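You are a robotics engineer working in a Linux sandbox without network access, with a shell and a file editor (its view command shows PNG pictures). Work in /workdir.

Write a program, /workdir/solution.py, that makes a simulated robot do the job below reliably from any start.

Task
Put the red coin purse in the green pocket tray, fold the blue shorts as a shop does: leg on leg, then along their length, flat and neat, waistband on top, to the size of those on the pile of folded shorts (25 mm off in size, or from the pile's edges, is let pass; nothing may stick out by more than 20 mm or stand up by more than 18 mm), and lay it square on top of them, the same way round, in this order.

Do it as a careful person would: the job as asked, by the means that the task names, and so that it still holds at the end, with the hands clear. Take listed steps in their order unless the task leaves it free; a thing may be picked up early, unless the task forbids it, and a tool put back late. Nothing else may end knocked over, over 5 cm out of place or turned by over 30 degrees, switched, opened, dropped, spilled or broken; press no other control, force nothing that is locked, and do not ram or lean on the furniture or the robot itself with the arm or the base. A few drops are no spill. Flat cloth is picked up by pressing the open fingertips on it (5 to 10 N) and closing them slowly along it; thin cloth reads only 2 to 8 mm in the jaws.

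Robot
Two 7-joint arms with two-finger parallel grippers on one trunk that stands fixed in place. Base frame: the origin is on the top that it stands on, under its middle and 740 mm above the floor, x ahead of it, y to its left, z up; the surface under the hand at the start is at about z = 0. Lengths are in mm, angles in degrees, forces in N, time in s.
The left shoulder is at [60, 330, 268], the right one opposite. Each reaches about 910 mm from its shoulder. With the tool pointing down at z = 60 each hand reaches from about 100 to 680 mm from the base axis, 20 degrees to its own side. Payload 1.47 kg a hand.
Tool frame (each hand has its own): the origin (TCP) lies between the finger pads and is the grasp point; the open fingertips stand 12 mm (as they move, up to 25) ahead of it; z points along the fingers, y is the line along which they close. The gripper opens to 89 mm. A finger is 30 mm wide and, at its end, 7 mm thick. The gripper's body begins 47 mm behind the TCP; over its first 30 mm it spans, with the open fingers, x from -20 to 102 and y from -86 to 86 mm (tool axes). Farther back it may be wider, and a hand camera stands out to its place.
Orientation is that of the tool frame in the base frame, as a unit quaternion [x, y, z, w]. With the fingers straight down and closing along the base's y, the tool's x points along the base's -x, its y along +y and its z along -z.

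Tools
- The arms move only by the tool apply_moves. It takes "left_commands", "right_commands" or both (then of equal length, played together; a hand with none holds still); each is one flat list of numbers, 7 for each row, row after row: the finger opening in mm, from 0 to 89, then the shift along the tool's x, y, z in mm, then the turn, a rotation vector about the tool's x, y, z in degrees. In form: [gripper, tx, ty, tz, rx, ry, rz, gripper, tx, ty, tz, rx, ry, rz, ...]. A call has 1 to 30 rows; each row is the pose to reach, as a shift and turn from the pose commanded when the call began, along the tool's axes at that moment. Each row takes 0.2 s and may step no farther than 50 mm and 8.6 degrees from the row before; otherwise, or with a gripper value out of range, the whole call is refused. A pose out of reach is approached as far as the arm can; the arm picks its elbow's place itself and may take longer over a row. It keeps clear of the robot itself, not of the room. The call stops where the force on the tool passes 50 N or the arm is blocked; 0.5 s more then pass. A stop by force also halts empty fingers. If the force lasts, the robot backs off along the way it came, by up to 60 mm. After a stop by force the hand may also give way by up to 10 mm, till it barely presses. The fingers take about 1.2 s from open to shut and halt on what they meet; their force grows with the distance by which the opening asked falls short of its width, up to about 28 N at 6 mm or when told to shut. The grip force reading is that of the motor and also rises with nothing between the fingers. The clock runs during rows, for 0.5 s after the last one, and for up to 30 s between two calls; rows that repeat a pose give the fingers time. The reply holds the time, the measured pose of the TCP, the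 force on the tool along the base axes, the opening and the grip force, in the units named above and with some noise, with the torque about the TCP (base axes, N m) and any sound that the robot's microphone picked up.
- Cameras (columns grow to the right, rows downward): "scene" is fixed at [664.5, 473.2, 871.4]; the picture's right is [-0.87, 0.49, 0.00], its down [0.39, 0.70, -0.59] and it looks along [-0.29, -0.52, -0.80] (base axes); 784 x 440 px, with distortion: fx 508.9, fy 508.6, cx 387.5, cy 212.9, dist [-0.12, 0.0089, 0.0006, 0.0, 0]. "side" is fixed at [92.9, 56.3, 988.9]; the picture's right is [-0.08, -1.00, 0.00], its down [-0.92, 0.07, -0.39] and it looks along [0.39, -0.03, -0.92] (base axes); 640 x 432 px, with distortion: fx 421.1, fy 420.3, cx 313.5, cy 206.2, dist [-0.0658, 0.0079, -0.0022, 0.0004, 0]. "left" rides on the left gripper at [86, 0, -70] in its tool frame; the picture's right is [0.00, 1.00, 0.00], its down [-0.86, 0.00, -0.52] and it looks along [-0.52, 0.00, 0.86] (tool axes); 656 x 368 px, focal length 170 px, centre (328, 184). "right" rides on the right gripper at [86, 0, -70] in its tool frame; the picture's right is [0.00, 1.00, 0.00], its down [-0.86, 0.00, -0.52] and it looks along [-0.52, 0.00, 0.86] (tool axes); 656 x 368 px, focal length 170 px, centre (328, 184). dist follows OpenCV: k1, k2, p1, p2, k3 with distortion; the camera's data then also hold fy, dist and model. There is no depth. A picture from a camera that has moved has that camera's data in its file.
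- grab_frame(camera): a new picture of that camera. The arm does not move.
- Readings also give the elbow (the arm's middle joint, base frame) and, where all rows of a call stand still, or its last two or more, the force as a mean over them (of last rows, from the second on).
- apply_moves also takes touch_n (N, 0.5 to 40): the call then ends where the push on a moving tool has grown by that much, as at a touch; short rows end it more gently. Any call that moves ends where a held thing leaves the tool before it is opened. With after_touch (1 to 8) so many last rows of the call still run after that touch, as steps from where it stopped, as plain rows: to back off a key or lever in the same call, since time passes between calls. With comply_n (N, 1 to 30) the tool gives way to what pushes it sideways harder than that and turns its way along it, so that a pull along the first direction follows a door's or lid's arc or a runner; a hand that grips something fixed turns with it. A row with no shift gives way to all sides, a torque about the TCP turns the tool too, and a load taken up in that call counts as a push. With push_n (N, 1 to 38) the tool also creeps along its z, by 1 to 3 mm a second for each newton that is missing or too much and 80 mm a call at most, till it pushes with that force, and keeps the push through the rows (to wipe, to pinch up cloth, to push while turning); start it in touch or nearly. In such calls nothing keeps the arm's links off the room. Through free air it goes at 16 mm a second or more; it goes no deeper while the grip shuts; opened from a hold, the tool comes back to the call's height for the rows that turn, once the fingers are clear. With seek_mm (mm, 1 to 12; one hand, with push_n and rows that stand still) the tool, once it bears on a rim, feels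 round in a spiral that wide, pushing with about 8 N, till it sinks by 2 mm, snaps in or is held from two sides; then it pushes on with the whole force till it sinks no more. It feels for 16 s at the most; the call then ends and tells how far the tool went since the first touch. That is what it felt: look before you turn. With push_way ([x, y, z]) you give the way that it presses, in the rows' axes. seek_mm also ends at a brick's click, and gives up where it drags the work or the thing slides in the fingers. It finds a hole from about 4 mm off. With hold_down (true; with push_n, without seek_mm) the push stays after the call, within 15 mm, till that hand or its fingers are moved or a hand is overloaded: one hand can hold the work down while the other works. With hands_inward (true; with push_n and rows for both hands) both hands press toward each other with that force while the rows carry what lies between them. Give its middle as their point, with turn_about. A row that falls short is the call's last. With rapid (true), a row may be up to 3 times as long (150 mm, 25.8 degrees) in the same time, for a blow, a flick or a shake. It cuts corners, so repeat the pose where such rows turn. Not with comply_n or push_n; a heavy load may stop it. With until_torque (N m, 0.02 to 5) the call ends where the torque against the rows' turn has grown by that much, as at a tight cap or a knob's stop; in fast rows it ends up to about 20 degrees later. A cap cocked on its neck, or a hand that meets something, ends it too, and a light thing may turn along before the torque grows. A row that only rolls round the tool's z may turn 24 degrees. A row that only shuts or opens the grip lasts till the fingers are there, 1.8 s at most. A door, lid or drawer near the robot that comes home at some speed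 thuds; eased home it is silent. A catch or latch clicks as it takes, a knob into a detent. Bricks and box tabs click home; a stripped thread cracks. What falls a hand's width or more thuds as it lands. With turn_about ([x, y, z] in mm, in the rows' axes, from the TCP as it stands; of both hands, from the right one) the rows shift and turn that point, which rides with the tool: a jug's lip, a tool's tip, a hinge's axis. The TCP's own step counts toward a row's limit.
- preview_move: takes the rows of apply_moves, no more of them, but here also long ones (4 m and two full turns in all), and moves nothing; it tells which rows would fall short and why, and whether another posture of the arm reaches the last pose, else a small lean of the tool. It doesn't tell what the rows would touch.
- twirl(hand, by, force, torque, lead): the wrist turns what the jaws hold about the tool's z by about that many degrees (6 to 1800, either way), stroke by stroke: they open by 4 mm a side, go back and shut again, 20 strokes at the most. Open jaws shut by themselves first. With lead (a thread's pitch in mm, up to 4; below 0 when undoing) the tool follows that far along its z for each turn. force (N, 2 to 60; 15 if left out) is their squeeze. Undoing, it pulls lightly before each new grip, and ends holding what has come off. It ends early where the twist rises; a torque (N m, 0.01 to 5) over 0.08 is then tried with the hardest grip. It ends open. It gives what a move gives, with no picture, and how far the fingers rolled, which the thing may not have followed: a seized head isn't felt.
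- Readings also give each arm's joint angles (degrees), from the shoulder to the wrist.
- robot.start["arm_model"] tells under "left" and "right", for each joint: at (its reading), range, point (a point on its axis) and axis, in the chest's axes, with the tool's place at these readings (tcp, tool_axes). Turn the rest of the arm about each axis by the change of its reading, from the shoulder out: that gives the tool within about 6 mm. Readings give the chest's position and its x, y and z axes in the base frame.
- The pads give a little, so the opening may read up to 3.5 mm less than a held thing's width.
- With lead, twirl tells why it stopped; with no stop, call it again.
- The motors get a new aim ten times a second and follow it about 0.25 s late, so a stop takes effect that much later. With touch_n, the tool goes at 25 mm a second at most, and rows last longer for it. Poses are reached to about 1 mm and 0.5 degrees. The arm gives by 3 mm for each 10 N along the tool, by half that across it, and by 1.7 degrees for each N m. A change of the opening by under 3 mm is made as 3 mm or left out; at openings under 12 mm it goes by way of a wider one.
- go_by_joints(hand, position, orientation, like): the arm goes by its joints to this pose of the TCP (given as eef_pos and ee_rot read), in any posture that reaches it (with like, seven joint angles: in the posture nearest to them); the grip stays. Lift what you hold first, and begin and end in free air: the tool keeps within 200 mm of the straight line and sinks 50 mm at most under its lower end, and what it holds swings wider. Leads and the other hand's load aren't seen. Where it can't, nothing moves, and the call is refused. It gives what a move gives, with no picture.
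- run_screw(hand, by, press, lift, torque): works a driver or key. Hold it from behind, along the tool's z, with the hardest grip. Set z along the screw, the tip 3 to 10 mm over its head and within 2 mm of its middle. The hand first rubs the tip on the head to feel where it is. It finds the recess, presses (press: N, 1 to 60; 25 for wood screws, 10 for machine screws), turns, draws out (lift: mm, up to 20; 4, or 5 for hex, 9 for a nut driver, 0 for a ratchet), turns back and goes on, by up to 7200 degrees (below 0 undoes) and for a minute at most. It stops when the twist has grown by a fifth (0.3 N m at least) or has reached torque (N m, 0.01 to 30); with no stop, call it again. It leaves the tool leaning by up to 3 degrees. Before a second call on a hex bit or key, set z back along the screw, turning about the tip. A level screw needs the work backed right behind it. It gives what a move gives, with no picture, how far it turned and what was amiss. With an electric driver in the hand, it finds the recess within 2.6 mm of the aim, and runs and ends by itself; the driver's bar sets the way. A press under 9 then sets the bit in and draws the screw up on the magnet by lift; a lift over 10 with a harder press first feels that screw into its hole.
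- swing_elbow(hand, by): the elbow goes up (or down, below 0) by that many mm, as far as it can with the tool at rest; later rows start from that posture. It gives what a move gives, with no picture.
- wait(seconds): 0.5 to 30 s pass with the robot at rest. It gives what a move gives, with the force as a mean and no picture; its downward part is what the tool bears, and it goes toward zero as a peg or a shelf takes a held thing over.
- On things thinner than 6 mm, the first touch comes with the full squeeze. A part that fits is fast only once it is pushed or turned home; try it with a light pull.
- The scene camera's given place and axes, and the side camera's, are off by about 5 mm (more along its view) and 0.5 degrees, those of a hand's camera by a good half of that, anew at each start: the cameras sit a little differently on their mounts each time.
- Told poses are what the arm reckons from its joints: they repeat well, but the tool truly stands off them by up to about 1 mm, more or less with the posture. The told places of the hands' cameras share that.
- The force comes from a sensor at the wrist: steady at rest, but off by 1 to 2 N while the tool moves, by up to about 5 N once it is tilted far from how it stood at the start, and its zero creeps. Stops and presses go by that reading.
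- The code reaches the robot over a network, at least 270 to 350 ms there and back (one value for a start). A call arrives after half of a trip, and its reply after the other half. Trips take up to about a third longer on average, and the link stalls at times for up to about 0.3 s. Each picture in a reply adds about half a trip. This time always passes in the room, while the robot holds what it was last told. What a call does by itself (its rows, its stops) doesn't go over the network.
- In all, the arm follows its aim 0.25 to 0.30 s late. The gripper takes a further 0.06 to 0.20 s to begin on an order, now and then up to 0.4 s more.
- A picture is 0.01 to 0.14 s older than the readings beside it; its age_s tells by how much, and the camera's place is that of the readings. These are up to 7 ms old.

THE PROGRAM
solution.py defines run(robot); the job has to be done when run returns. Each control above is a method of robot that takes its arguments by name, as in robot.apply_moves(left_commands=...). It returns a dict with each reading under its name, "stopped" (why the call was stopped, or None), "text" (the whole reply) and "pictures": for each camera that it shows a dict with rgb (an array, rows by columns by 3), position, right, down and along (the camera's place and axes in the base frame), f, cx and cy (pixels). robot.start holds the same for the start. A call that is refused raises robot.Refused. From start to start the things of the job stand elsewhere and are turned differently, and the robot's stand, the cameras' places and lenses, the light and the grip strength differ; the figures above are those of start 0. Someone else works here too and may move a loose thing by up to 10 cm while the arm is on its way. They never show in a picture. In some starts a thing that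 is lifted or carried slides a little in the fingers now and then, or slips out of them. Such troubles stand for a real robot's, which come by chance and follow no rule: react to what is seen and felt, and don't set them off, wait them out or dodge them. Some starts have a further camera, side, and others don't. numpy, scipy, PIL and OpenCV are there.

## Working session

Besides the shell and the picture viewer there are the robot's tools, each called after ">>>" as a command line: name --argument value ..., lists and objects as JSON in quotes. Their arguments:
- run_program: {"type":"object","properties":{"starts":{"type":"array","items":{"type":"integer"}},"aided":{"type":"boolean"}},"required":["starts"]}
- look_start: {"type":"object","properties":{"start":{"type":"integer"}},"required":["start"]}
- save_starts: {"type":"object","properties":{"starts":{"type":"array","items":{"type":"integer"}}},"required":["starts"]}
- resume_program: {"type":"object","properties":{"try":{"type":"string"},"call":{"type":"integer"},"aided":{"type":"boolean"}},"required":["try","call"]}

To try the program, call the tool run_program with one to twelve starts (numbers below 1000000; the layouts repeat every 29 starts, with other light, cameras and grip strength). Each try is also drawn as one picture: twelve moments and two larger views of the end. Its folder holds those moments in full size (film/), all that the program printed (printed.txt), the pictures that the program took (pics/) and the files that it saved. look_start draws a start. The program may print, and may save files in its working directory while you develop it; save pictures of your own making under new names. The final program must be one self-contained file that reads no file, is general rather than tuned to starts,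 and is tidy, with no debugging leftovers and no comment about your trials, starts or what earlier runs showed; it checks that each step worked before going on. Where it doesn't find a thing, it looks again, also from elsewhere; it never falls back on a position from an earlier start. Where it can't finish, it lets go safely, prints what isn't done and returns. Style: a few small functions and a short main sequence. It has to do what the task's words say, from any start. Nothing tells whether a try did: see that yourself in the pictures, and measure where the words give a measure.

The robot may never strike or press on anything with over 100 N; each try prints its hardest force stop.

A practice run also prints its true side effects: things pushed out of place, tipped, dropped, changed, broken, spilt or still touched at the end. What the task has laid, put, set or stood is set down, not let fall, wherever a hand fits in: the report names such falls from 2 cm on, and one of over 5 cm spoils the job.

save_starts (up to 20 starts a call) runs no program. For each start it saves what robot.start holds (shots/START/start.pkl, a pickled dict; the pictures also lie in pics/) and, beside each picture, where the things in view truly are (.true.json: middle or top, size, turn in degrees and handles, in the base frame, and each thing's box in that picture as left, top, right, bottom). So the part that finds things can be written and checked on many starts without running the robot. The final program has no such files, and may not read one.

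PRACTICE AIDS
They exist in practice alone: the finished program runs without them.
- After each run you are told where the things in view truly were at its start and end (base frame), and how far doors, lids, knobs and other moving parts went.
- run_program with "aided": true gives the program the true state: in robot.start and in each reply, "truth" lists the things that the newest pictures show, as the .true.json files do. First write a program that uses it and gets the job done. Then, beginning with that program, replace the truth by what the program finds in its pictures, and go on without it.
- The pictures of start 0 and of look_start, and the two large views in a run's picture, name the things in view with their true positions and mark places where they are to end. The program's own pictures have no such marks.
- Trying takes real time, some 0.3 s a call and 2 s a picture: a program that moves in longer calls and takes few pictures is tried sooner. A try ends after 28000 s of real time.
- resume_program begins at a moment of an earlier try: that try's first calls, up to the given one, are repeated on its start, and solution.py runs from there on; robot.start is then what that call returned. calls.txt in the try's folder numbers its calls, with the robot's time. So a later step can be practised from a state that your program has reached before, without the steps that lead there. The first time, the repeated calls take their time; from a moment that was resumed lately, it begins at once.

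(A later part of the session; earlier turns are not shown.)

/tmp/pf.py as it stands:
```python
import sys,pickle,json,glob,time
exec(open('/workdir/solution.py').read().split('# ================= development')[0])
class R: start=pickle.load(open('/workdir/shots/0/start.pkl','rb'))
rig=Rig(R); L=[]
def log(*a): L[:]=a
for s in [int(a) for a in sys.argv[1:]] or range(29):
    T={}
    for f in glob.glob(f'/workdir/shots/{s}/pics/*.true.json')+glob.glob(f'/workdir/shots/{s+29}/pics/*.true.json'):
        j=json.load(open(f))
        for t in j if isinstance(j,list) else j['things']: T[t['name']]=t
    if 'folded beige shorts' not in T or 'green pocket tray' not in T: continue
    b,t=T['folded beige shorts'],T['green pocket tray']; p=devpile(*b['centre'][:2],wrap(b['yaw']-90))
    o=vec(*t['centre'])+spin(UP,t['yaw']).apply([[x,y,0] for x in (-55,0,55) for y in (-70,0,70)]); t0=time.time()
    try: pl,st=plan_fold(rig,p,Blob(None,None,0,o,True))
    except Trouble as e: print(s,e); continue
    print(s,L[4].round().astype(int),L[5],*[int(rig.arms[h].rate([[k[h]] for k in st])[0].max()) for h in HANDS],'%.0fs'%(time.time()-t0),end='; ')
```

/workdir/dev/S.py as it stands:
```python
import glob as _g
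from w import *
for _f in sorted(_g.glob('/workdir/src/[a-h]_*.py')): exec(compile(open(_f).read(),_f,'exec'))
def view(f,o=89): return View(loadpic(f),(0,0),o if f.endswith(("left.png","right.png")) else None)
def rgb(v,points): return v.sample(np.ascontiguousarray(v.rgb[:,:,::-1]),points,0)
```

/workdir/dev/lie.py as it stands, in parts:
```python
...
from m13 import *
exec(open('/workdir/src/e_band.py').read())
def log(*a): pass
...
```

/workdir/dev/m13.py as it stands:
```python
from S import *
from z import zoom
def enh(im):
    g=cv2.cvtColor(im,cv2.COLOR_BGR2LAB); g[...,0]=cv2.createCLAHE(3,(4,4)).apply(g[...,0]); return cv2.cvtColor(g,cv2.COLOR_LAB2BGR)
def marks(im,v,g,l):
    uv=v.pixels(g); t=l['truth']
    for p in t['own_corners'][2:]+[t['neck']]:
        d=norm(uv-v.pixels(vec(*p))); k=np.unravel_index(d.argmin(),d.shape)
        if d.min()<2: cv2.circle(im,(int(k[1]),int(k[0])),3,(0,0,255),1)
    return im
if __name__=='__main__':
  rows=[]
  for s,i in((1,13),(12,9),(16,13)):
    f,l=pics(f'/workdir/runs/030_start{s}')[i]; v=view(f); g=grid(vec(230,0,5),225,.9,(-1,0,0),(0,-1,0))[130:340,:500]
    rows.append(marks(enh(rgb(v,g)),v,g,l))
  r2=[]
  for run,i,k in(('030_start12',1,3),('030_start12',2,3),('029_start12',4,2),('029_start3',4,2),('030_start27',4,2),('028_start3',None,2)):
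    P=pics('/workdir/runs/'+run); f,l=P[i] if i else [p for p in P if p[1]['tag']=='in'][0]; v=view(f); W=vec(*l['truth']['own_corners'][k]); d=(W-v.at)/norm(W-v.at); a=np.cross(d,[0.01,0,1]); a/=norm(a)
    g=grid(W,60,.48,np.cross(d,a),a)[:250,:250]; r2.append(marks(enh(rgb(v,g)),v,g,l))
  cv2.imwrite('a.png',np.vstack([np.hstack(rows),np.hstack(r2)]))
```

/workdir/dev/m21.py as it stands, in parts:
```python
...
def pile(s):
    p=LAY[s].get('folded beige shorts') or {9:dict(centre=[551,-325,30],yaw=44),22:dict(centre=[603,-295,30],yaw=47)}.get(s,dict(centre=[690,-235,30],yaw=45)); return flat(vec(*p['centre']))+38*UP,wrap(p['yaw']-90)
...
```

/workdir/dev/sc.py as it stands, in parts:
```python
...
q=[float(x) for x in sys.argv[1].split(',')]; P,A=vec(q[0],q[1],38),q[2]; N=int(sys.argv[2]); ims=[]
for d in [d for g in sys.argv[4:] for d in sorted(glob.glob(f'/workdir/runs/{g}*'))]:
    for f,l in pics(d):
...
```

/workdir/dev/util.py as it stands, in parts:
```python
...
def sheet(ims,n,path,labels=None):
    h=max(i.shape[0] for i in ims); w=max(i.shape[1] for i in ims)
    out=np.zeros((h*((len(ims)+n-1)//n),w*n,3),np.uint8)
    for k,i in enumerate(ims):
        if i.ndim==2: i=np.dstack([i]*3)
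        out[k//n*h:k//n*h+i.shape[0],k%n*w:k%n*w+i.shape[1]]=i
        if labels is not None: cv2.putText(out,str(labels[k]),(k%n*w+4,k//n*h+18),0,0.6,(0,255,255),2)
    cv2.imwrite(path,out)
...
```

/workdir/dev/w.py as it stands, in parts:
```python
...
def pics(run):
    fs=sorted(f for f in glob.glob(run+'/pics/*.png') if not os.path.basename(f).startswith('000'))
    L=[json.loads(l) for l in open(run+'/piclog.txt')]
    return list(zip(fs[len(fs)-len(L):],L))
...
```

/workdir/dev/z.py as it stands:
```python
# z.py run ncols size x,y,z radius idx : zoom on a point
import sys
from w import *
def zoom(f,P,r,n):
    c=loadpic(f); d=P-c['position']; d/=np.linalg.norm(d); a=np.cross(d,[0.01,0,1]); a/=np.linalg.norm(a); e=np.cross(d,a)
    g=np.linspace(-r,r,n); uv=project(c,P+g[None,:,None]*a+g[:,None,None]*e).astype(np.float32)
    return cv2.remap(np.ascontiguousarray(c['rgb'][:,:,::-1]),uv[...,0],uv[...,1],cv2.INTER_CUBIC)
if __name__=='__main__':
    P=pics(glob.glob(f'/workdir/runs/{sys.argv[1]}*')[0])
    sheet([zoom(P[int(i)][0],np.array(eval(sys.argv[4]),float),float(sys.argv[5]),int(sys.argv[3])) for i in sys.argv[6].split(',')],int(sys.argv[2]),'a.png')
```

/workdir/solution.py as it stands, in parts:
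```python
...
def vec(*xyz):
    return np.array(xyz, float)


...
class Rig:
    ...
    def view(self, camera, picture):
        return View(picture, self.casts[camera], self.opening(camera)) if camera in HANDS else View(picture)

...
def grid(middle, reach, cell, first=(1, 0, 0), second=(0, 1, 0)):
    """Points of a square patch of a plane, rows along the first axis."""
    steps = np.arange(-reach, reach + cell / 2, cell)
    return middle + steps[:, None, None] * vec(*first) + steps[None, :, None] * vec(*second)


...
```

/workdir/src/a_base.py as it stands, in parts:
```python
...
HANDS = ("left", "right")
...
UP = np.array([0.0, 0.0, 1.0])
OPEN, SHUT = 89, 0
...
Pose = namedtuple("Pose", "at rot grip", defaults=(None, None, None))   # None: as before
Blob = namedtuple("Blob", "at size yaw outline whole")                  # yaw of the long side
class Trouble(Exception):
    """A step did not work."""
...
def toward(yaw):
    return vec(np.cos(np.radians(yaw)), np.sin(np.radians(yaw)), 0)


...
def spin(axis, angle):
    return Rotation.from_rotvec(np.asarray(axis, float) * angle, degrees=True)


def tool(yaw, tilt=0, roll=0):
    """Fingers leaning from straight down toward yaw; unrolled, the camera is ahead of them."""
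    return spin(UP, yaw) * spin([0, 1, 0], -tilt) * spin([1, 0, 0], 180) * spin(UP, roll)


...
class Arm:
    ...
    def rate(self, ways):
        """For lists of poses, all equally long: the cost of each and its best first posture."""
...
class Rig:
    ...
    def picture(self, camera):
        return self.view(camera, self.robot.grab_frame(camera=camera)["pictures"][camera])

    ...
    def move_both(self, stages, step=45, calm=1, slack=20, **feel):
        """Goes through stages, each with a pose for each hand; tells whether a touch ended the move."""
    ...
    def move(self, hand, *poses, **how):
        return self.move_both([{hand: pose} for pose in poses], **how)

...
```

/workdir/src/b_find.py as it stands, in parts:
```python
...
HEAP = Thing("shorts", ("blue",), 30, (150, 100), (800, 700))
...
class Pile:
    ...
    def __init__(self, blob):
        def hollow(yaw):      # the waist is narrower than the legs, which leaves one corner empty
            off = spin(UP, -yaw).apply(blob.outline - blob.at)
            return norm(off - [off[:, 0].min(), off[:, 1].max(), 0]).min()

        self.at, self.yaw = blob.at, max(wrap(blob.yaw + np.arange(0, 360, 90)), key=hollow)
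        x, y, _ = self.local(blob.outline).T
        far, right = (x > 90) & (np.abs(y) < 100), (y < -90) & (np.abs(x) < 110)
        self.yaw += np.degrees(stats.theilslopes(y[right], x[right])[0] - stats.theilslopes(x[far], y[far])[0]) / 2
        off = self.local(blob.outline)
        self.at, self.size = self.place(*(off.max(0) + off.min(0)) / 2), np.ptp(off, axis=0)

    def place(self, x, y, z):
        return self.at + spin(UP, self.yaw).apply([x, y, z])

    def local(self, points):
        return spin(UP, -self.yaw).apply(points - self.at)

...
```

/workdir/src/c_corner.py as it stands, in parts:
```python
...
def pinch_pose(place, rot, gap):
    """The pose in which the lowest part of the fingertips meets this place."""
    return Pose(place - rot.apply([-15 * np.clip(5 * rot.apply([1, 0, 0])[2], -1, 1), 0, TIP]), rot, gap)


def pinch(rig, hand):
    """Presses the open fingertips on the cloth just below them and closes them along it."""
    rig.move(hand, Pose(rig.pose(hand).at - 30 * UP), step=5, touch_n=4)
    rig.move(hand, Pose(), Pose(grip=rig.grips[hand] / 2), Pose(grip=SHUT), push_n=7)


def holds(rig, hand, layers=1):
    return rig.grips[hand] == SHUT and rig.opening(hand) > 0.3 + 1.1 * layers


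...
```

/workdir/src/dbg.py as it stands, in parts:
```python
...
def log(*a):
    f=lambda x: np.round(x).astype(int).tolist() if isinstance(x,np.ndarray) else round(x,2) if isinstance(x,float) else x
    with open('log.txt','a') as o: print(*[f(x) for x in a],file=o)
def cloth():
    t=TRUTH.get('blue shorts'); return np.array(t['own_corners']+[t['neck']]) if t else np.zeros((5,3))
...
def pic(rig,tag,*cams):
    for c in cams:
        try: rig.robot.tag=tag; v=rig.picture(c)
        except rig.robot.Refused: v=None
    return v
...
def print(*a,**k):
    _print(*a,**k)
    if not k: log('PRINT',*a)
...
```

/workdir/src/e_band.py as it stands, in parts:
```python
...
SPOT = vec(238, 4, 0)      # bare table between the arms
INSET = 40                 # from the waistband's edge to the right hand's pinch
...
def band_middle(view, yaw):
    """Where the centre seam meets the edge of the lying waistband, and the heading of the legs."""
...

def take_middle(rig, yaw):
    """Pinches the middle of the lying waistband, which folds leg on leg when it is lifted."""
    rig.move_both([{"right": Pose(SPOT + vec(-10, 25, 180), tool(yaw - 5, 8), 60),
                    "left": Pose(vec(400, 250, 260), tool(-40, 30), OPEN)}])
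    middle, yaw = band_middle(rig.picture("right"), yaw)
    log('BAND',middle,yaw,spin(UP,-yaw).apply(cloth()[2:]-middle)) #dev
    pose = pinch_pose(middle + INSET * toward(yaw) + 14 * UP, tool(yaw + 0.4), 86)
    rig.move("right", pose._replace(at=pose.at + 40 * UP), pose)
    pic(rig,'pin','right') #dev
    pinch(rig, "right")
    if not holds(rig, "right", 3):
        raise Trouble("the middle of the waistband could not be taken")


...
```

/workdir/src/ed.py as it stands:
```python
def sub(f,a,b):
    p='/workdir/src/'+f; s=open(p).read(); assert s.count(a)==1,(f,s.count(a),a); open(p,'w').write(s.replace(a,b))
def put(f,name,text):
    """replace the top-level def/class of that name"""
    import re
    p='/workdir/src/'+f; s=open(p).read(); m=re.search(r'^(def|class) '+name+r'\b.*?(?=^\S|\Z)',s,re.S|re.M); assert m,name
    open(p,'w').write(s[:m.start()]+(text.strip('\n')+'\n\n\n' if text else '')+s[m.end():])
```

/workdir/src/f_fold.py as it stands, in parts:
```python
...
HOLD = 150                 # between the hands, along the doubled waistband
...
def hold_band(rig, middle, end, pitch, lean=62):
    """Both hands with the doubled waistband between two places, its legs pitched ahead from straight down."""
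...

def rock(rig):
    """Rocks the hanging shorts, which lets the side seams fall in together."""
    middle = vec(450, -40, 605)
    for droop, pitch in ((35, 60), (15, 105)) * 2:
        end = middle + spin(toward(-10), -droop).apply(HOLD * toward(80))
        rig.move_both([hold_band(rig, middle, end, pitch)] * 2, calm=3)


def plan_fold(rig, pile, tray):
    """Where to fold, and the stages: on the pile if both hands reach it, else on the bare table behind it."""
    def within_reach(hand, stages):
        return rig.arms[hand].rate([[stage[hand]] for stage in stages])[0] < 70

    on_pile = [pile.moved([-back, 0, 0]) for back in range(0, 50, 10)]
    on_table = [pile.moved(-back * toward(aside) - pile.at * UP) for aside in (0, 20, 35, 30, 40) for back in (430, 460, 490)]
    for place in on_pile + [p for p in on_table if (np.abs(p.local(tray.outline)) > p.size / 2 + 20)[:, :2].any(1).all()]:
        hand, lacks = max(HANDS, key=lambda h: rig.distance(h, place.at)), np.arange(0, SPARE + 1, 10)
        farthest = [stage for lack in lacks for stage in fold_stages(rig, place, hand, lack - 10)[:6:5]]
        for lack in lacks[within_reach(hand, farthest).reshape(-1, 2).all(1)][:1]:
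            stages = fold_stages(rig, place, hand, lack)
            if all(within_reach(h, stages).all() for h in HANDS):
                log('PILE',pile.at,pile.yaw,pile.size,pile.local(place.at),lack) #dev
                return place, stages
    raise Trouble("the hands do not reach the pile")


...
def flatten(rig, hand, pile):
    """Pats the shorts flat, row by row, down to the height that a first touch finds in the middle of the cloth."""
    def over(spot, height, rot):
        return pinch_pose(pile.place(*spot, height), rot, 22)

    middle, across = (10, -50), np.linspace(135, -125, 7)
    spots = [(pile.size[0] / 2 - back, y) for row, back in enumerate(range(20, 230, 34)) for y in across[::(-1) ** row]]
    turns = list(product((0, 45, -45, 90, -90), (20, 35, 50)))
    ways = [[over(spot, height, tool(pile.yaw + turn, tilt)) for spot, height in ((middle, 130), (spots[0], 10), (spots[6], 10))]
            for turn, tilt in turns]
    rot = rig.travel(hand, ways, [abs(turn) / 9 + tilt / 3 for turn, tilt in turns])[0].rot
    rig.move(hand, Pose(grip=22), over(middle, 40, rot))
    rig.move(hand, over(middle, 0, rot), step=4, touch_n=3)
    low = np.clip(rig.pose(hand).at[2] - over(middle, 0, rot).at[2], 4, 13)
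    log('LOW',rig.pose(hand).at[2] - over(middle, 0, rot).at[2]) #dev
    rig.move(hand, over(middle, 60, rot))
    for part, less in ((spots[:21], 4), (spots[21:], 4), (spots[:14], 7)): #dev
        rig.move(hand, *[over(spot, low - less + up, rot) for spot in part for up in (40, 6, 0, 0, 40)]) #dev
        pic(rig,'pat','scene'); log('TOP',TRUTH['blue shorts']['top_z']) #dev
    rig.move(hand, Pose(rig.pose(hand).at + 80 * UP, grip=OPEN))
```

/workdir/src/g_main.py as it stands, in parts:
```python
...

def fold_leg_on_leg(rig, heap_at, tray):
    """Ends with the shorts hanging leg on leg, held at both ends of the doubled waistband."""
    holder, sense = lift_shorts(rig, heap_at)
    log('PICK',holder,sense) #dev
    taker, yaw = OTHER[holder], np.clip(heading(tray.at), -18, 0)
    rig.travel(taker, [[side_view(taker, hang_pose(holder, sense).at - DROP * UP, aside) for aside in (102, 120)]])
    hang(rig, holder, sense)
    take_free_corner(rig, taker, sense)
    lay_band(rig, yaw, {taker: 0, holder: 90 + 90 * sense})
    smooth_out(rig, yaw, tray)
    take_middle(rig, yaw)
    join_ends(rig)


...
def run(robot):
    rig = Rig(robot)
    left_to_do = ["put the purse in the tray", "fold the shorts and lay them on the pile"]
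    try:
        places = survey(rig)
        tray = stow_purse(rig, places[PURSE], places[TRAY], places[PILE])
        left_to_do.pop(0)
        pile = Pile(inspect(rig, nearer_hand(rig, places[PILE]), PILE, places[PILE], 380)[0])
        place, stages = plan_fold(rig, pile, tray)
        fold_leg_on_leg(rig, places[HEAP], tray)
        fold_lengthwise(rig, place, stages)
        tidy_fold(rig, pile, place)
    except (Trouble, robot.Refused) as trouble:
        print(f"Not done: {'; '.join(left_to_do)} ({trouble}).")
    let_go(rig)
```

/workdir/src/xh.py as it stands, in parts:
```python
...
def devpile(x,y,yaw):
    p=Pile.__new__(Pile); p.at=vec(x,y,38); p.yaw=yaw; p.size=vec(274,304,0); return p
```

```bash
cd /workdir/runs; for d in $(ls -d 1[0-4][0-9]_* | grep -v -E "^(132|136|138|145)_"); do t=$(grep -h ^TENT $d/log.txt 2>/dev/null | sed -E 's/TENT \[\[(-?[0-9]+), (-?[0-9]+), -?[0-9]+\], \[(-?[0-9]+), (-?[0-9]+).*\]\]/\1,\3/' | tr '\n' '|'); [ -n "$t" ] && echo -n "${d/_start/:} s$(grep -c -E ' (smooth_out|stroke|smooth)' $d/log.txt) $t; "; done; echo; cat ../src/x26.py | cut -c1-220 | head -12
```

```text
102:32 s0 -61,-34 7.1|; 102:33 s0 -67,-33 5.2|; 102:34 s0 -59,-24 8.7|; 102:35 s0 -55,-41 6.4|; 102:36 s0 -60,-41 7.1|; 102:37 s0 -60,-36 7.3|; 102:39 s0 -82,-48 6.5|; 102:45 s0 -37,-55 6.0|; 102:51 s0 -63,-41 7.9|; 108:58 s0 -67,-46 6.9|; 108:60 s0 -52,-64 8.1|; 108:61 s0 -37,-53 8.1|; 108:62 s0 -77,-43 6.0|; 108:64 s0 -57,-52 5.8|; 108:65 s0 -48,-52 8.0|; 108:66 s0 -54,-54 6.5|; 108:68 s0 -55,-48 6.0|; 108:69 s0 -44,-50 6.3|; 108:70 s0 -61,-46 8.4|; 113:62 s0 -87,-47 6.5|; 114:61 s0 -50,-48 6.4|; 115:62 s0 -74,-44 8.4|; 116:61 s0 -40,-40 8.5|; 124:100 s4 -59,-45 5.4|; 124:104 s4 -50,-57 7.5|; 124:111 s4 -50,-56 7.9|; 124:112 s4 -58,-51 8.1|; 124:113 s4 -55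,-60 8.4|; 124:87 s4 -45,-68 6.0|; 124:88 s4 -61,-48 7.6|; 124:89 s4 -47,-49 9.9|; 124:90 s4 -62,-46 8.5|; 124:93 s4 -46,-53 6.4|; 124:95 s4 -49,-53 8.0|; 124:96 s3 -47,-64 8.0|; 
def tent(rig,tag):
    rig.wait(2); pic(rig,'s','right'); top=rig.pose('right'); log('ST',tag,top.rot.inv().apply(cloth()-top.at),rig.opening('right'))
def over(rig,yaw):
    rig.move_both([{'right':Pose(SPOT+vec(90,-60,330),tool(yaw+10,25)),'left':Pose(vec(330,300,260),tool(-30,20))}]); pic(rig,'o','right')
def run(robot):
    rig=resume(robot); tray=Blob(vec(*TRAYAT,19),0,0,0,0); yaw=np.clip(heading(tray.at),-18,0)
    B=lambda a,y,z:SPOT+spin(UP,yaw).apply([a,y,z])
    l=rig.pose('left'); over(rig,yaw)
    rig.move_both([{'right':Pose(B(35,-90,z),tool(yaw),40),'left':l} for z in(130,45)])
    rig.move('right',Pose(B(35,-90,15)),step=5,touch_n=8)
    for a,b in STROKES:
        rig.move('left',Pose(B(*a,130)),Pose(B(*a,85)))
```

```bash
cd /workdir/dev; cat > hl.py <<'E'
import glob,re,sys,json,numpy as np
from scipy.spatial.transform import Rotation as Ro
R=[]
for p in sys.argv[1:]:
  for d in sorted(glob.glob(f'/workdir/runs/{p}_*')):
    t=open(d+'/log.txt').read(); g=lambda k:(lambda m:[float(x) for x in re.findall(r'-?\d+\.?\d*',m[0])] if m else None)(re.findall(r'^'+k+r' (.*)$',t,re.M))
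    b,te=g('BAND'),g('TENT')
    if not(b and te): continue
    W=np.array(b[4:13]).reshape(3,3); T=np.array(te[:9]).reshape(3,3); r,l=(0,1) if W[0,1]<W[1,1] else (1,0)
    q=[j for j in map(json.loads,open(d+'/piclog.txt')) if j['tag']=='take_middle'][0]['truth']; L=lambda c:str(np.round(Ro.from_euler('z',-b[3],degrees=True).apply(np.array(c)-b[:3])).astype(int).tolist()).replace(' ','')
    z=re.findall(r'smooth_out [LR]\(\S+ \S+ (\S+)\)',t)
    R.append((int(T[r,0]-T[l,0]),d[14:].replace('_start',':'),L(q['own_corners'][:2]),int(q['top_z']),z[1] if len(z)>1 else ''))
print('; '.join(' '.join(map(str,r)) for r in sorted(R)))
E
python3 hl.py 132 136 138 145 150; python3 - <<'E'
import cv2,glob,numpy as np,re
for s in ('150_start170','145_start170'):
    print([f.split('/')[-1] for f in sorted(glob.glob(f'/workdir/runs/{s}/film/*'))][:14])
E
```

```text
-179 136:132 [[118,-196,15],[352,79,2]] 73 28; -42 145:193 [[327,-234,50],[271,40,-336]] 64 20; -34 132:142 [[324,-244,40],[257,136,-262]] 88 27; -32 145:189 [[295,-233,46],[282,51,-310]] 58 20; -27 132:125 [[309,-224,50],[290,46,-310]] 63 20; -27 145:185 [[282,-210,60],[288,70,-279]] 62 27; -21 132:123 [[284,-234,55],[229,70,-330]] 63 27; -21 132:127 [[319,-258,43],[261,70,-310]] 58 27; -20 150:132 [[332,207,2],[329,-156,-179]] 39 38; -18 145:154 [[285,-210,63],[285,50,-313]] 71 21; -13 136:137 [[297,-243,2],[270,66,-285]] 50 28; -13 145:194 [[270,-247,52],[275,62,-296]] 68 27; -11 138:148 [[293,-210,23],[227,96,-262]] 53 31; -11 138:171 [[326,-246,47],[257,144,-264]] 79 27; -9 138:166 [[287,-268,2],[274,66,-303]] 44 28; -9 145:173 [[309,-241,23],[245,147,-278]] 68 28; -8 136:133 [[327,-161,40],[310,165,-206]] 79 64; -7 136:120 [[296,-237,1],[286,130,-245]] 52 27; -7 136:126 [[289,-289,43],[263,105,-282]] 70 27; -7 145:167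 [[276,-246,43],[254,70,-304]] 67 28; -7 150:174 [[321,-145,2],[374,146,50]] 90 27; -7 150:176 [[306,-262,43],[338,111,-28]] 85 27; -6 138:159 [[307,-208,1],[340,205,40]] 75 30; -5 150:182 [[308,-263,51],[289,131,-118]] 71 27; -3 150:119 [[316,-200,24],[235,119,-234]] 53 30; -1 132:124 [[303,-223,50],[397,81,-32]] 85 30; -1 138:162 [[296,-207,40],[311,96,-4]] 72 66; -1 150:180 [[293,-254,42],[271,64,-288]] 67 28; 0 132:119 [[321,-216,14],[296,64,-269]] 59 27; 0 136:122 [[274,-233,34],[265,61,-299]] 60 27; 0 138:170 [[302,-216,5],[318,64,45]] 59 28; 0 150:178 [[300,-260,1],[267,102,-263]] 51 27; 1 138:167 [[276,-252,37],[247,68,-305]] 60 28; 1 145:166 [[299,-233,14],[284,81,-280]] 52 28; 2 138:152 [[262,-234,46],[261,53,-311]] 66 27; 3 132:116 [[322,-206,1],[332,169,40]] 84 30; 4 136:143 [[292,-210,25],[291,131,2]] 54 36; 4 145:119 [[295,-263,17],[274,64,-299]] 62 27; 4 145:187 [[302,-232,40],[364,109,2]] 70 27; 5 150:191 [[312,-160,40],[322,182,-200]] 76 66; 6 132:133 [[291,-160,40],[315,153,-211]] 88 65; 7 145:146 [[355,-176,48],[281,142,1]] 79 66; 9 136:118 [[324,-239,44],[335,108,2]] 68 27; 9 150:166 [[303,-246,4],[275,73,-286]] 53 28; 12 136:128 [[310,-232,59],[354,85,38]] 72 26; 13 150:187 [[307,-236,40],[355,119,-13]] 68 27; 20 132:130 [[290,-198,1],[371,156,40]] 102 34; 21 132:121 [[321,-246,2],[385,73,46]] 99 30; 22 145:170 [[308,-210,1],[405,100,2]] 57 28; 43 132:141 [[293,-237,1],[349,96,1]] 77 27; 46 136:129 [[286,-229,29],[352,76,11]] 68 27; 46 136:141 [[301,-240,1],[341,85,1]] 62 27; 54 138:158 [[294,-227,49],[370,88,10]] 64 27; 54 150:143 [[305,-234,27],[309,103,1]] 61 28; 64 150:170 [[312,-236,1],[335,127,1]] 63 27
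['00_0s.png', '01_18s.png', '02_34s.png', '03_52s.png', '04_65s.png', '05_85s.png', '06_101s.png', '07_122s.png', '08_141s.png', '09_170s.png', '10_197s.png', '11_242s.png']
['00_0s.png', '01_18s.png', '02_47s.png', '03_65s.png', '04_85s.png', '05_115s.png', '06_142s.png', '07_187s.png', '08_221s.png', '09_264s.png', '10_318s.png', '11_348s.png']
```

```bash
cd /workdir/runs; for r in 139 140 141 142 143 144; do echo "$r $(grep -h -E '^(STROKES|[A-Z, ]+=[^ ]+$)' ${r}_*/solution.py | grep -v ARM_MODEL | cut -c1-100| tr '\n' ' ') $(grep -h -E '^ST' ${r}_*/log.txt | head -1 | sed 's/, /,/g')"; grep -h -E "pic.* o " ${r}_*/log.txt | cut -c1-120; done; cd ../dev; cat > ov2.py <<'E'
import sys
from m13 import *
ims=[]; N=380
for d in [d for g in sys.argv[1:] for d in sorted(glob.glob(f'/workdir/runs/{g}*'))]:
    for f,l in pics(d):
        if l['tag']=='o': v=view(f); g=grid(vec(430,0,8),320,640/N,(-1,0,0),(0,-1,0))[:N,:N]; ims.append(cv2.putText(enh(rgb(v,g)),d[14:],(2,14),0,.5,(0,255,255),1))
sheet(ims,4,'a.png')
E
python3 ov2.py 142
```

```text
139  ST 0 [[273,72,431],[197,0,462],[-50,-12,176],[-10,37,181],[-36,1,-6]] 7.7
140  ST 0 [[245,91,442],[211,-14,461],[-50,6,174],[9,38,178],[-37,2,-5]] 7.7
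141  ST 0 [[233,99,444],[218,-31,457],[-43,34,164],[8,57,166],[-34,1,-12]] 5.5
142  ST 0 [[250,67,441],[256,-97,413],[-66,-21,166],[-25,38,174],[-33,-1,-12]] 5.5
#2   pic0 right o [[496,-200,49],[594,99,1],[242,204,10],[209,-157,17],[226,17,2]] 63.0
#11   pic1 right o [[496,-197,50],[518,184,-73],[224,201,6],[211,-160,17],[226,18,2]] 61.0
143  ST 0 [[223,66,409],[194,1,422],[-31,37,183],[39,32,177],[-54,56,13]] 4.0
144  ST 0 [[253,65,439],[220,-6,445],[-44,-54,159],[-45,21,176],[-33,3,-14]] 5.5
#12   pic1 right o [[497,-200,49],[597,111,10],[235,211,6],[210,-120,17],[217,48,20]] 66.0
```

```bash
cd /workdir/src; sed -n '6,18p' x27.py | cut -c1-200; f(){ sed -n "/^TENT/,/PRINT/p" ../runs/150_start$1/log.txt | grep -v " pic" | sed -E 's/ \[[0-9]+s t=[0-9]+\]//; s/, /,/g' | cut -c1-230; }; f 143 | grep -E "rock" | tail -1;  grep -E "^(EST|GRIP|PICK)" ../runs/150_start143/log.txt ../runs/150_start132/log.txt -h;  sed -n '/^PICK/,/^GRIP/p' ../runs/150_start176/log.txt | grep -E "take_free|^EST" | cut -c1-100
```

```text
    rig=resume(robot); tray=Blob(vec(*TRAYAT,19),0,0,0,0); yaw=np.clip(heading(tray.at),-18,0)
    if SM: smooth_out(rig,yaw,tray)
    if PRE:
        rig.move_both([{"right": Pose(SPOT + vec(-10, 25, 180), tool(yaw - 5, 8), 60), "left": Pose(vec(400, 250, 260), tool(-40, 30), OPEN)}])
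        middle, a = band_middle(rig.picture("right"), yaw)
        for k,g in((PRE,86),(INSET,GAP)):
            pose = pinch_pose(middle + k * toward(a) + 20 * UP, tool(a + 1), g)
            rig.move("right", pose._replace(at=pose.at + 60 * UP), pose); pinch(rig, "right")
            if k==PRE:
                p=rig.pose('right').at; rig.move('right',Pose(p+10*UP),Pose(p+10*UP,grip=50),Pose(),Pose(),Pose(p+100*UP)); over(rig,yaw)
    else: take_middle(rig,yaw)
    top = Pose(vec(430, -60, 610), tool(-95, -22))
    rig.move("right", Pose(SPOT + vec(20+INSET, -15, 170)), Pose(vec(380, -20, 400), tool(-30)), top, calm=6); tent(rig,0)
#120 rock L(487 102 569) o=5.1 F(-1 -1 -2) q(-41 -58 59 142 24 -24 -50) R(488 -54 606) o=5.7 F(-0 1 0) q(97 -24 -54 85 2 67 56) 
PICK right 1.0
EST 0.0 -38.48 139.12 [-8, 10, -1]
EST 60.0 -20.63 92.57 [-4, -59, -2]
EST 120.0 -20.29 71.94 [51, -102, -11]
EST -55.0 -66.85 157.69 [-5, 9, 3]
GRIP [-21, 0, 4] 3.2 CW2 193 CW3 190
PICK left 1.0
EST 60.0 90.81 126.91 [3, 10, 0]
EST 70.0 95.86 126.55 [-2, 5, 5]
GRIP [-15, -1, -9] 3.1 CW2 187 CW3 190
EST 60.0 -109.31 148.11 [-1, 8, -1]
EST 70.0 -106.92 149.81 [-2, 7, 0]
EST 70.0 -105.43 148.8 [-3, 10, 0]
#78 [526s t=166] take_free_corner L(504 96 363) o=75.7 F(-0 0 -0) q(21 8 -20 104 63 94 -116) 
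#79 [533s t=168] take_free_corner L(481 14 365) o=75.7 F(0 -0 -0) q(26 5 -14 108 66 84 -112) 
#80 [544s t=170] take_free_corner L(481 14 364) o=3.2 F(-0 0 0) q(26 4 -14 108 66 84 -112) 
```

```bash
cd /workdir/src; python3 - <<'E'
from ed import *
put('e_band.py','take_middle','''
def take_middle(rig, yaw, in_the_way):
    """Pinches a crease along the centre seam and keeps hold of the waistband, which then folds leg on leg when lifted."""
    def pinch_seam(ahead):
        pose = pinch_pose(middle + ahead * toward(yaw) + 18 * UP, tool(yaw + 0.4), 86)
        rig.move("right", pose._replace(at=pose.at + 60 * UP), pose)
        pic(rig,'pin','right') #dev
        pinch(rig, "right")

    rig.move_both([{"right": Pose(SPOT + vec(-10, 25, 180), tool(yaw - 5, 8), 60),
                    "left": Pose(vec(400, 280, 260), tool(-40, 30), OPEN)}])
    middle, yaw = band_middle(rig.picture("right"), yaw)
    log('BAND',middle,yaw,spin(UP,-yaw).apply(cloth()[2:]-middle)) #dev
    taken = spin(UP, -yaw).apply(in_the_way - middle)
    room = np.min(taken[np.abs(taken[:, 1]) < 60, 0], initial=175) - 25
    log('PRE',room) #dev
    if room > 100:
        pinch_seam(room)
        at = rig.pose("right").at
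        rig.move("right", Pose(at + 10 * UP), Pose(grip=50), Pose(), Pose(), Pose(at + 60 * UP))
    pinch_seam(INSET)
    if not holds(rig, "right", 3):
        raise Trouble("the middle of the waistband could not be taken")
''')
sub('b_find.py','self.at, self.yaw = blob.at, max(','self.outline = blob.outline\n        self.at, self.yaw = blob.at, max(')
sub('g_main.py','take_middle(rig, yaw)','take_middle(rig, yaw, np.vstack([tray.outline, pile.outline]))')
sub('g_main.py','def fold_leg_on_leg(rig, heap_at, tray):','def fold_leg_on_leg(rig, heap_at, tray, pile):')
sub('g_main.py','fold_leg_on_leg(rig, places[HEAP], tray)','fold_leg_on_leg(rig, places[HEAP], tray, pile)')
put('f_fold.py','rock','''
def rock(rig, yaw):
    """Rocks the hanging shorts, which lets the side seams fall in together."""
    middle = vec(450, -50 - yaw, 605)
    for droop, pitch in ((35, 60), (15, 105)) * 2:
        end = middle + spin(toward(yaw), -droop).apply(HOLD * toward(yaw + 90))
        rig.move_both([hold_band(rig, middle, end, pitch)] * 2, calm=3)
''')
sub('f_fold.py','    rock(rig)\n','    rock(rig, -10 if pile.yaw > -70 else -75)\n')
sub('f_fold.py','''    on_pile = [''','''    def free(place):
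        return all((np.abs(place.local(points)) - place.size / 2)[:, :2].max(1).min() > gap for points, gap in
                   ((tray.outline, 20), ([arm.shoulder for arm in rig.arms.values()], 120)))

    on_pile = [''')
sub('f_fold.py','[p for p in on_table if (np.abs(p.local(tray.outline)) > p.size / 2 + 20)[:, :2].any(1).all()]','list(filter(free, on_table))')
s=open('f_fold.py').read(); a=s.index("    for part, less in"); b=s.index("    rig.move(hand, Pose(rig.pose(hand).at + 80 * UP, grip=OPEN))")
s=s[:a]+"    rig.move(hand, *[over(spot, low + up, rot) for spot in spots + spots[:14] for up in (36, 0, -5, -5, 36)])\n"+s[b:]
open('f_fold.py','w').write(s)
E
./mk; python3 /tmp/pf.py 16 27; cat > /tmp/pf3.py <<'E'
exec(open('/tmp/pf.py').read().split('for s in [int')[0])
yaw=-75; middle = vec(450, -50 - yaw, 605)
st=[hold_band(rig, middle, middle + spin(toward(yaw), -d).apply(HOLD * toward(yaw + 90)), p) for d,p in ((35,60),(15,105))]
for h in HANDS: c,q=rig.arms[h].rate([[k[h]] for k in st]); print(h,c.round(),q.round())
for P,t in (((428,589,47.9),(238,429,-135)),((418,596,50),(238,429,-135)),((500,-513,-91.2),(468,-261,103)),((504,-520,-90),(468,-261,103))):
    o=vec(*t[:2],0)+spin(UP,t[2]).apply([[x,y,0] for x in (-55,0,55) for y in (-70,0,70)]); plan_fold(rig,devpile(*P),Blob(None,None,0,o,True)); print(L[4:])
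E
python3 /tmp/pf3.py
```

```text
16 [-352 -247  -38] 0 65 1 0s; 27 [-490    0  -38] 0 25 21 0s; left [ 1. 42.] [[  26.    4.  -16.   87.   59.   75. -137.]
 [ 126.  -62.  -81.  106.  -86.  -12.  -46.]]
right [1. 1.] [[ 42.   9.  13.  49. -27. 105. 146.]
 [ 32. -11.  18.  84. -31.  73. 134.]]
[array([-352.23537904, -246.63786763,  -38.        ]), np.int64(0)]
[array([-372.39092363, -215.        ,  -38.        ]), np.int64(0)]
[array([-4.90000000e+02, -5.04145273e-15, -3.80000000e+01]), np.int64(0)]
[array([-4.90000000e+02, -4.88498131e-15, -3.80000000e+01]), np.int64(0)]
```

```bash
cd /workdir/src; ls -la; cat mk fin; wc -l *.py
```

```text
total 240
drwxr-xr-x 3 agent agent  4096 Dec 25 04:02 .
drwxr-xr-x 8 agent agent  4096 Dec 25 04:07 ..
-rw-r--r-- 1 agent agent 17102 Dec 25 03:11 a_base.py
-rw-r--r-- 1 agent agent  8033 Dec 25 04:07 b_find.py
-rw-r--r-- 1 agent agent  5745 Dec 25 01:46 c_corner.py
-rw-r--r-- 1 agent agent  5522 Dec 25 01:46 d_hang.py
-rw-r--r-- 1 agent agent  5283 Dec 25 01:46 dbg.py
-rw-r--r-- 1 agent agent  4898 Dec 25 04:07 e_band.py
-rw-r--r-- 1 agent agent   440 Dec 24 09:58 ed.py
-rw-r--r-- 1 agent agent  9745 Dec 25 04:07 f_fold.py
-rwxr-xr-x 1 agent agent   212 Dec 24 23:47 fin
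-rw-r--r-- 1 agent agent  3413 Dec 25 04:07 g_main.py
-rwxr-xr-x 1 agent agent   220 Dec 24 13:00 mk
drwxr-xr-x 2 agent agent  4096 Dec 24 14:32 old
-rwxr-xr-x 1 agent agent   107 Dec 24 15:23 v
-rw-r--r-- 1 agent agent  1418 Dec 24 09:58 x1.py
-rw-r--r-- 1 agent agent   344 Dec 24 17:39 x10.py
-rw-r--r-- 1 agent agent   448 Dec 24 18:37 x11.py
-rw-r--r-- 1 agent agent   750 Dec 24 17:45 x12.py
-rw-r--r-- 1 agent agent  1130 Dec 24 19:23 x13.py
-rw-r--r-- 1 agent agent   992 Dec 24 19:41 x14.py
-rw-r--r-- 1 agent agent  1074 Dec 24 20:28 x15.py
-rw-r--r-- 1 agent agent   508 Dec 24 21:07 x16.py
-rw-r--r-- 1 agent agent  1085 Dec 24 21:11 x17.py
-rw-r--r-- 1 agent agent  1470 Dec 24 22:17 x18.py
-rw-r--r-- 1 agent agent   760 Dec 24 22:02 x19.py
-rw-r--r-- 1 agent agent   792 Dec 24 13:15 x2.py
-rw-r--r-- 1 agent agent   326 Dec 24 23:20 x20.py
-rw-r--r-- 1 agent agent  1061 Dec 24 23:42 x21.py
-rw-r--r-- 1 agent agent   809 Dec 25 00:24 x22.py
-rw-r--r-- 1 agent agent   486 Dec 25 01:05 x23.py
-rw-r--r-- 1 agent agent  1399 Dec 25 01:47 x24.py
-rw-r--r-- 1 agent agent   732 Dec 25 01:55 x25.py
-rw-r--r-- 1 agent agent  1172 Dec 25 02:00 x26.py
-rw-r--r-- 1 agent agent  1254 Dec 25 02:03 x27.py
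-rw-r--r-- 1 agent agent   641 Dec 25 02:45 x28.py
-rw-r--r-- 1 agent agent   587 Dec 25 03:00 x29.py
-rw-r--r-- 1 agent agent  1026 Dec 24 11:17 x3.py
-rw-r--r-- 1 agent agent   979 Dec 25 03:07 x30.py
-rw-r--r-- 1 agent agent   688 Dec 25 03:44 x31.py
-rw-r--r-- 1 agent agent  1255 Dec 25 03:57 x32.py
-rw-r--r-- 1 agent agent  1094 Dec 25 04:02 x33.py
-rw-r--r-- 1 agent agent  1747 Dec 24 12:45 x4.py
-rw-r--r-- 1 agent agent   836 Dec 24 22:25 x5.py
-rw-r--r-- 1 agent agent  1394 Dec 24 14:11 x6.py
-rw-r--r-- 1 agent agent   149 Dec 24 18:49 x7.py
-rw-r--r-- 1 agent agent  1005 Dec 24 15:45 x8.py
-rw-r--r-- 1 agent agent   481 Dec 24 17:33 x9.py
-rw-r--r-- 1 agent agent  3473 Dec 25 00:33 xh.py
#!/bin/bash
# mk [experiment] : builds solution.py with the development logger
cd /workdir/src; cat [a-h]_*.py xh.py $1 dbg.py > ../solution.py; python3 -m py_compile ../solution.py && rm -rf ../__pycache__ ../dev/a.png
#!/bin/bash
cd /workdir/src; cat [a-h]_*.py | grep -v '#dev$' > ../solution.py; python3 -m py_compile ../solution.py && rm -rf ../__pycache__; python3 -m pyflakes ../solution.py 2>/dev/null; wc -l ../solution.py
  357 a_base.py
  170 b_find.py
  111 c_corner.py
  101 d_hang.py
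   58 dbg.py
   91 e_band.py
    7 ed.py
  169 f_fold.py
   73 g_main.py
   25 x1.py
    5 x10.py
    7 x11.py
   10 x12.py
   14 x13.py
   14 x14.py
   15 x15.py
    7 x16.py
   13 x17.py
   18 x18.py
   12 x19.py
   10 x2.py
    7 x20.py
   13 x21.py
   11 x22.py
    8 x23.py
   17 x24.py
   11 x25.py
   18 x26.py
   18 x27.py
    9 x28.py
   10 x29.py
   16 x3.py
   14 x30.py
   12 x31.py
   19 x32.py
   19 x33.py
   22 x4.py
   17 x5.py
   21 x6.py
    2 x7.py
   15 x8.py
   10 x9.py
   46 xh.py
 1622 total
```

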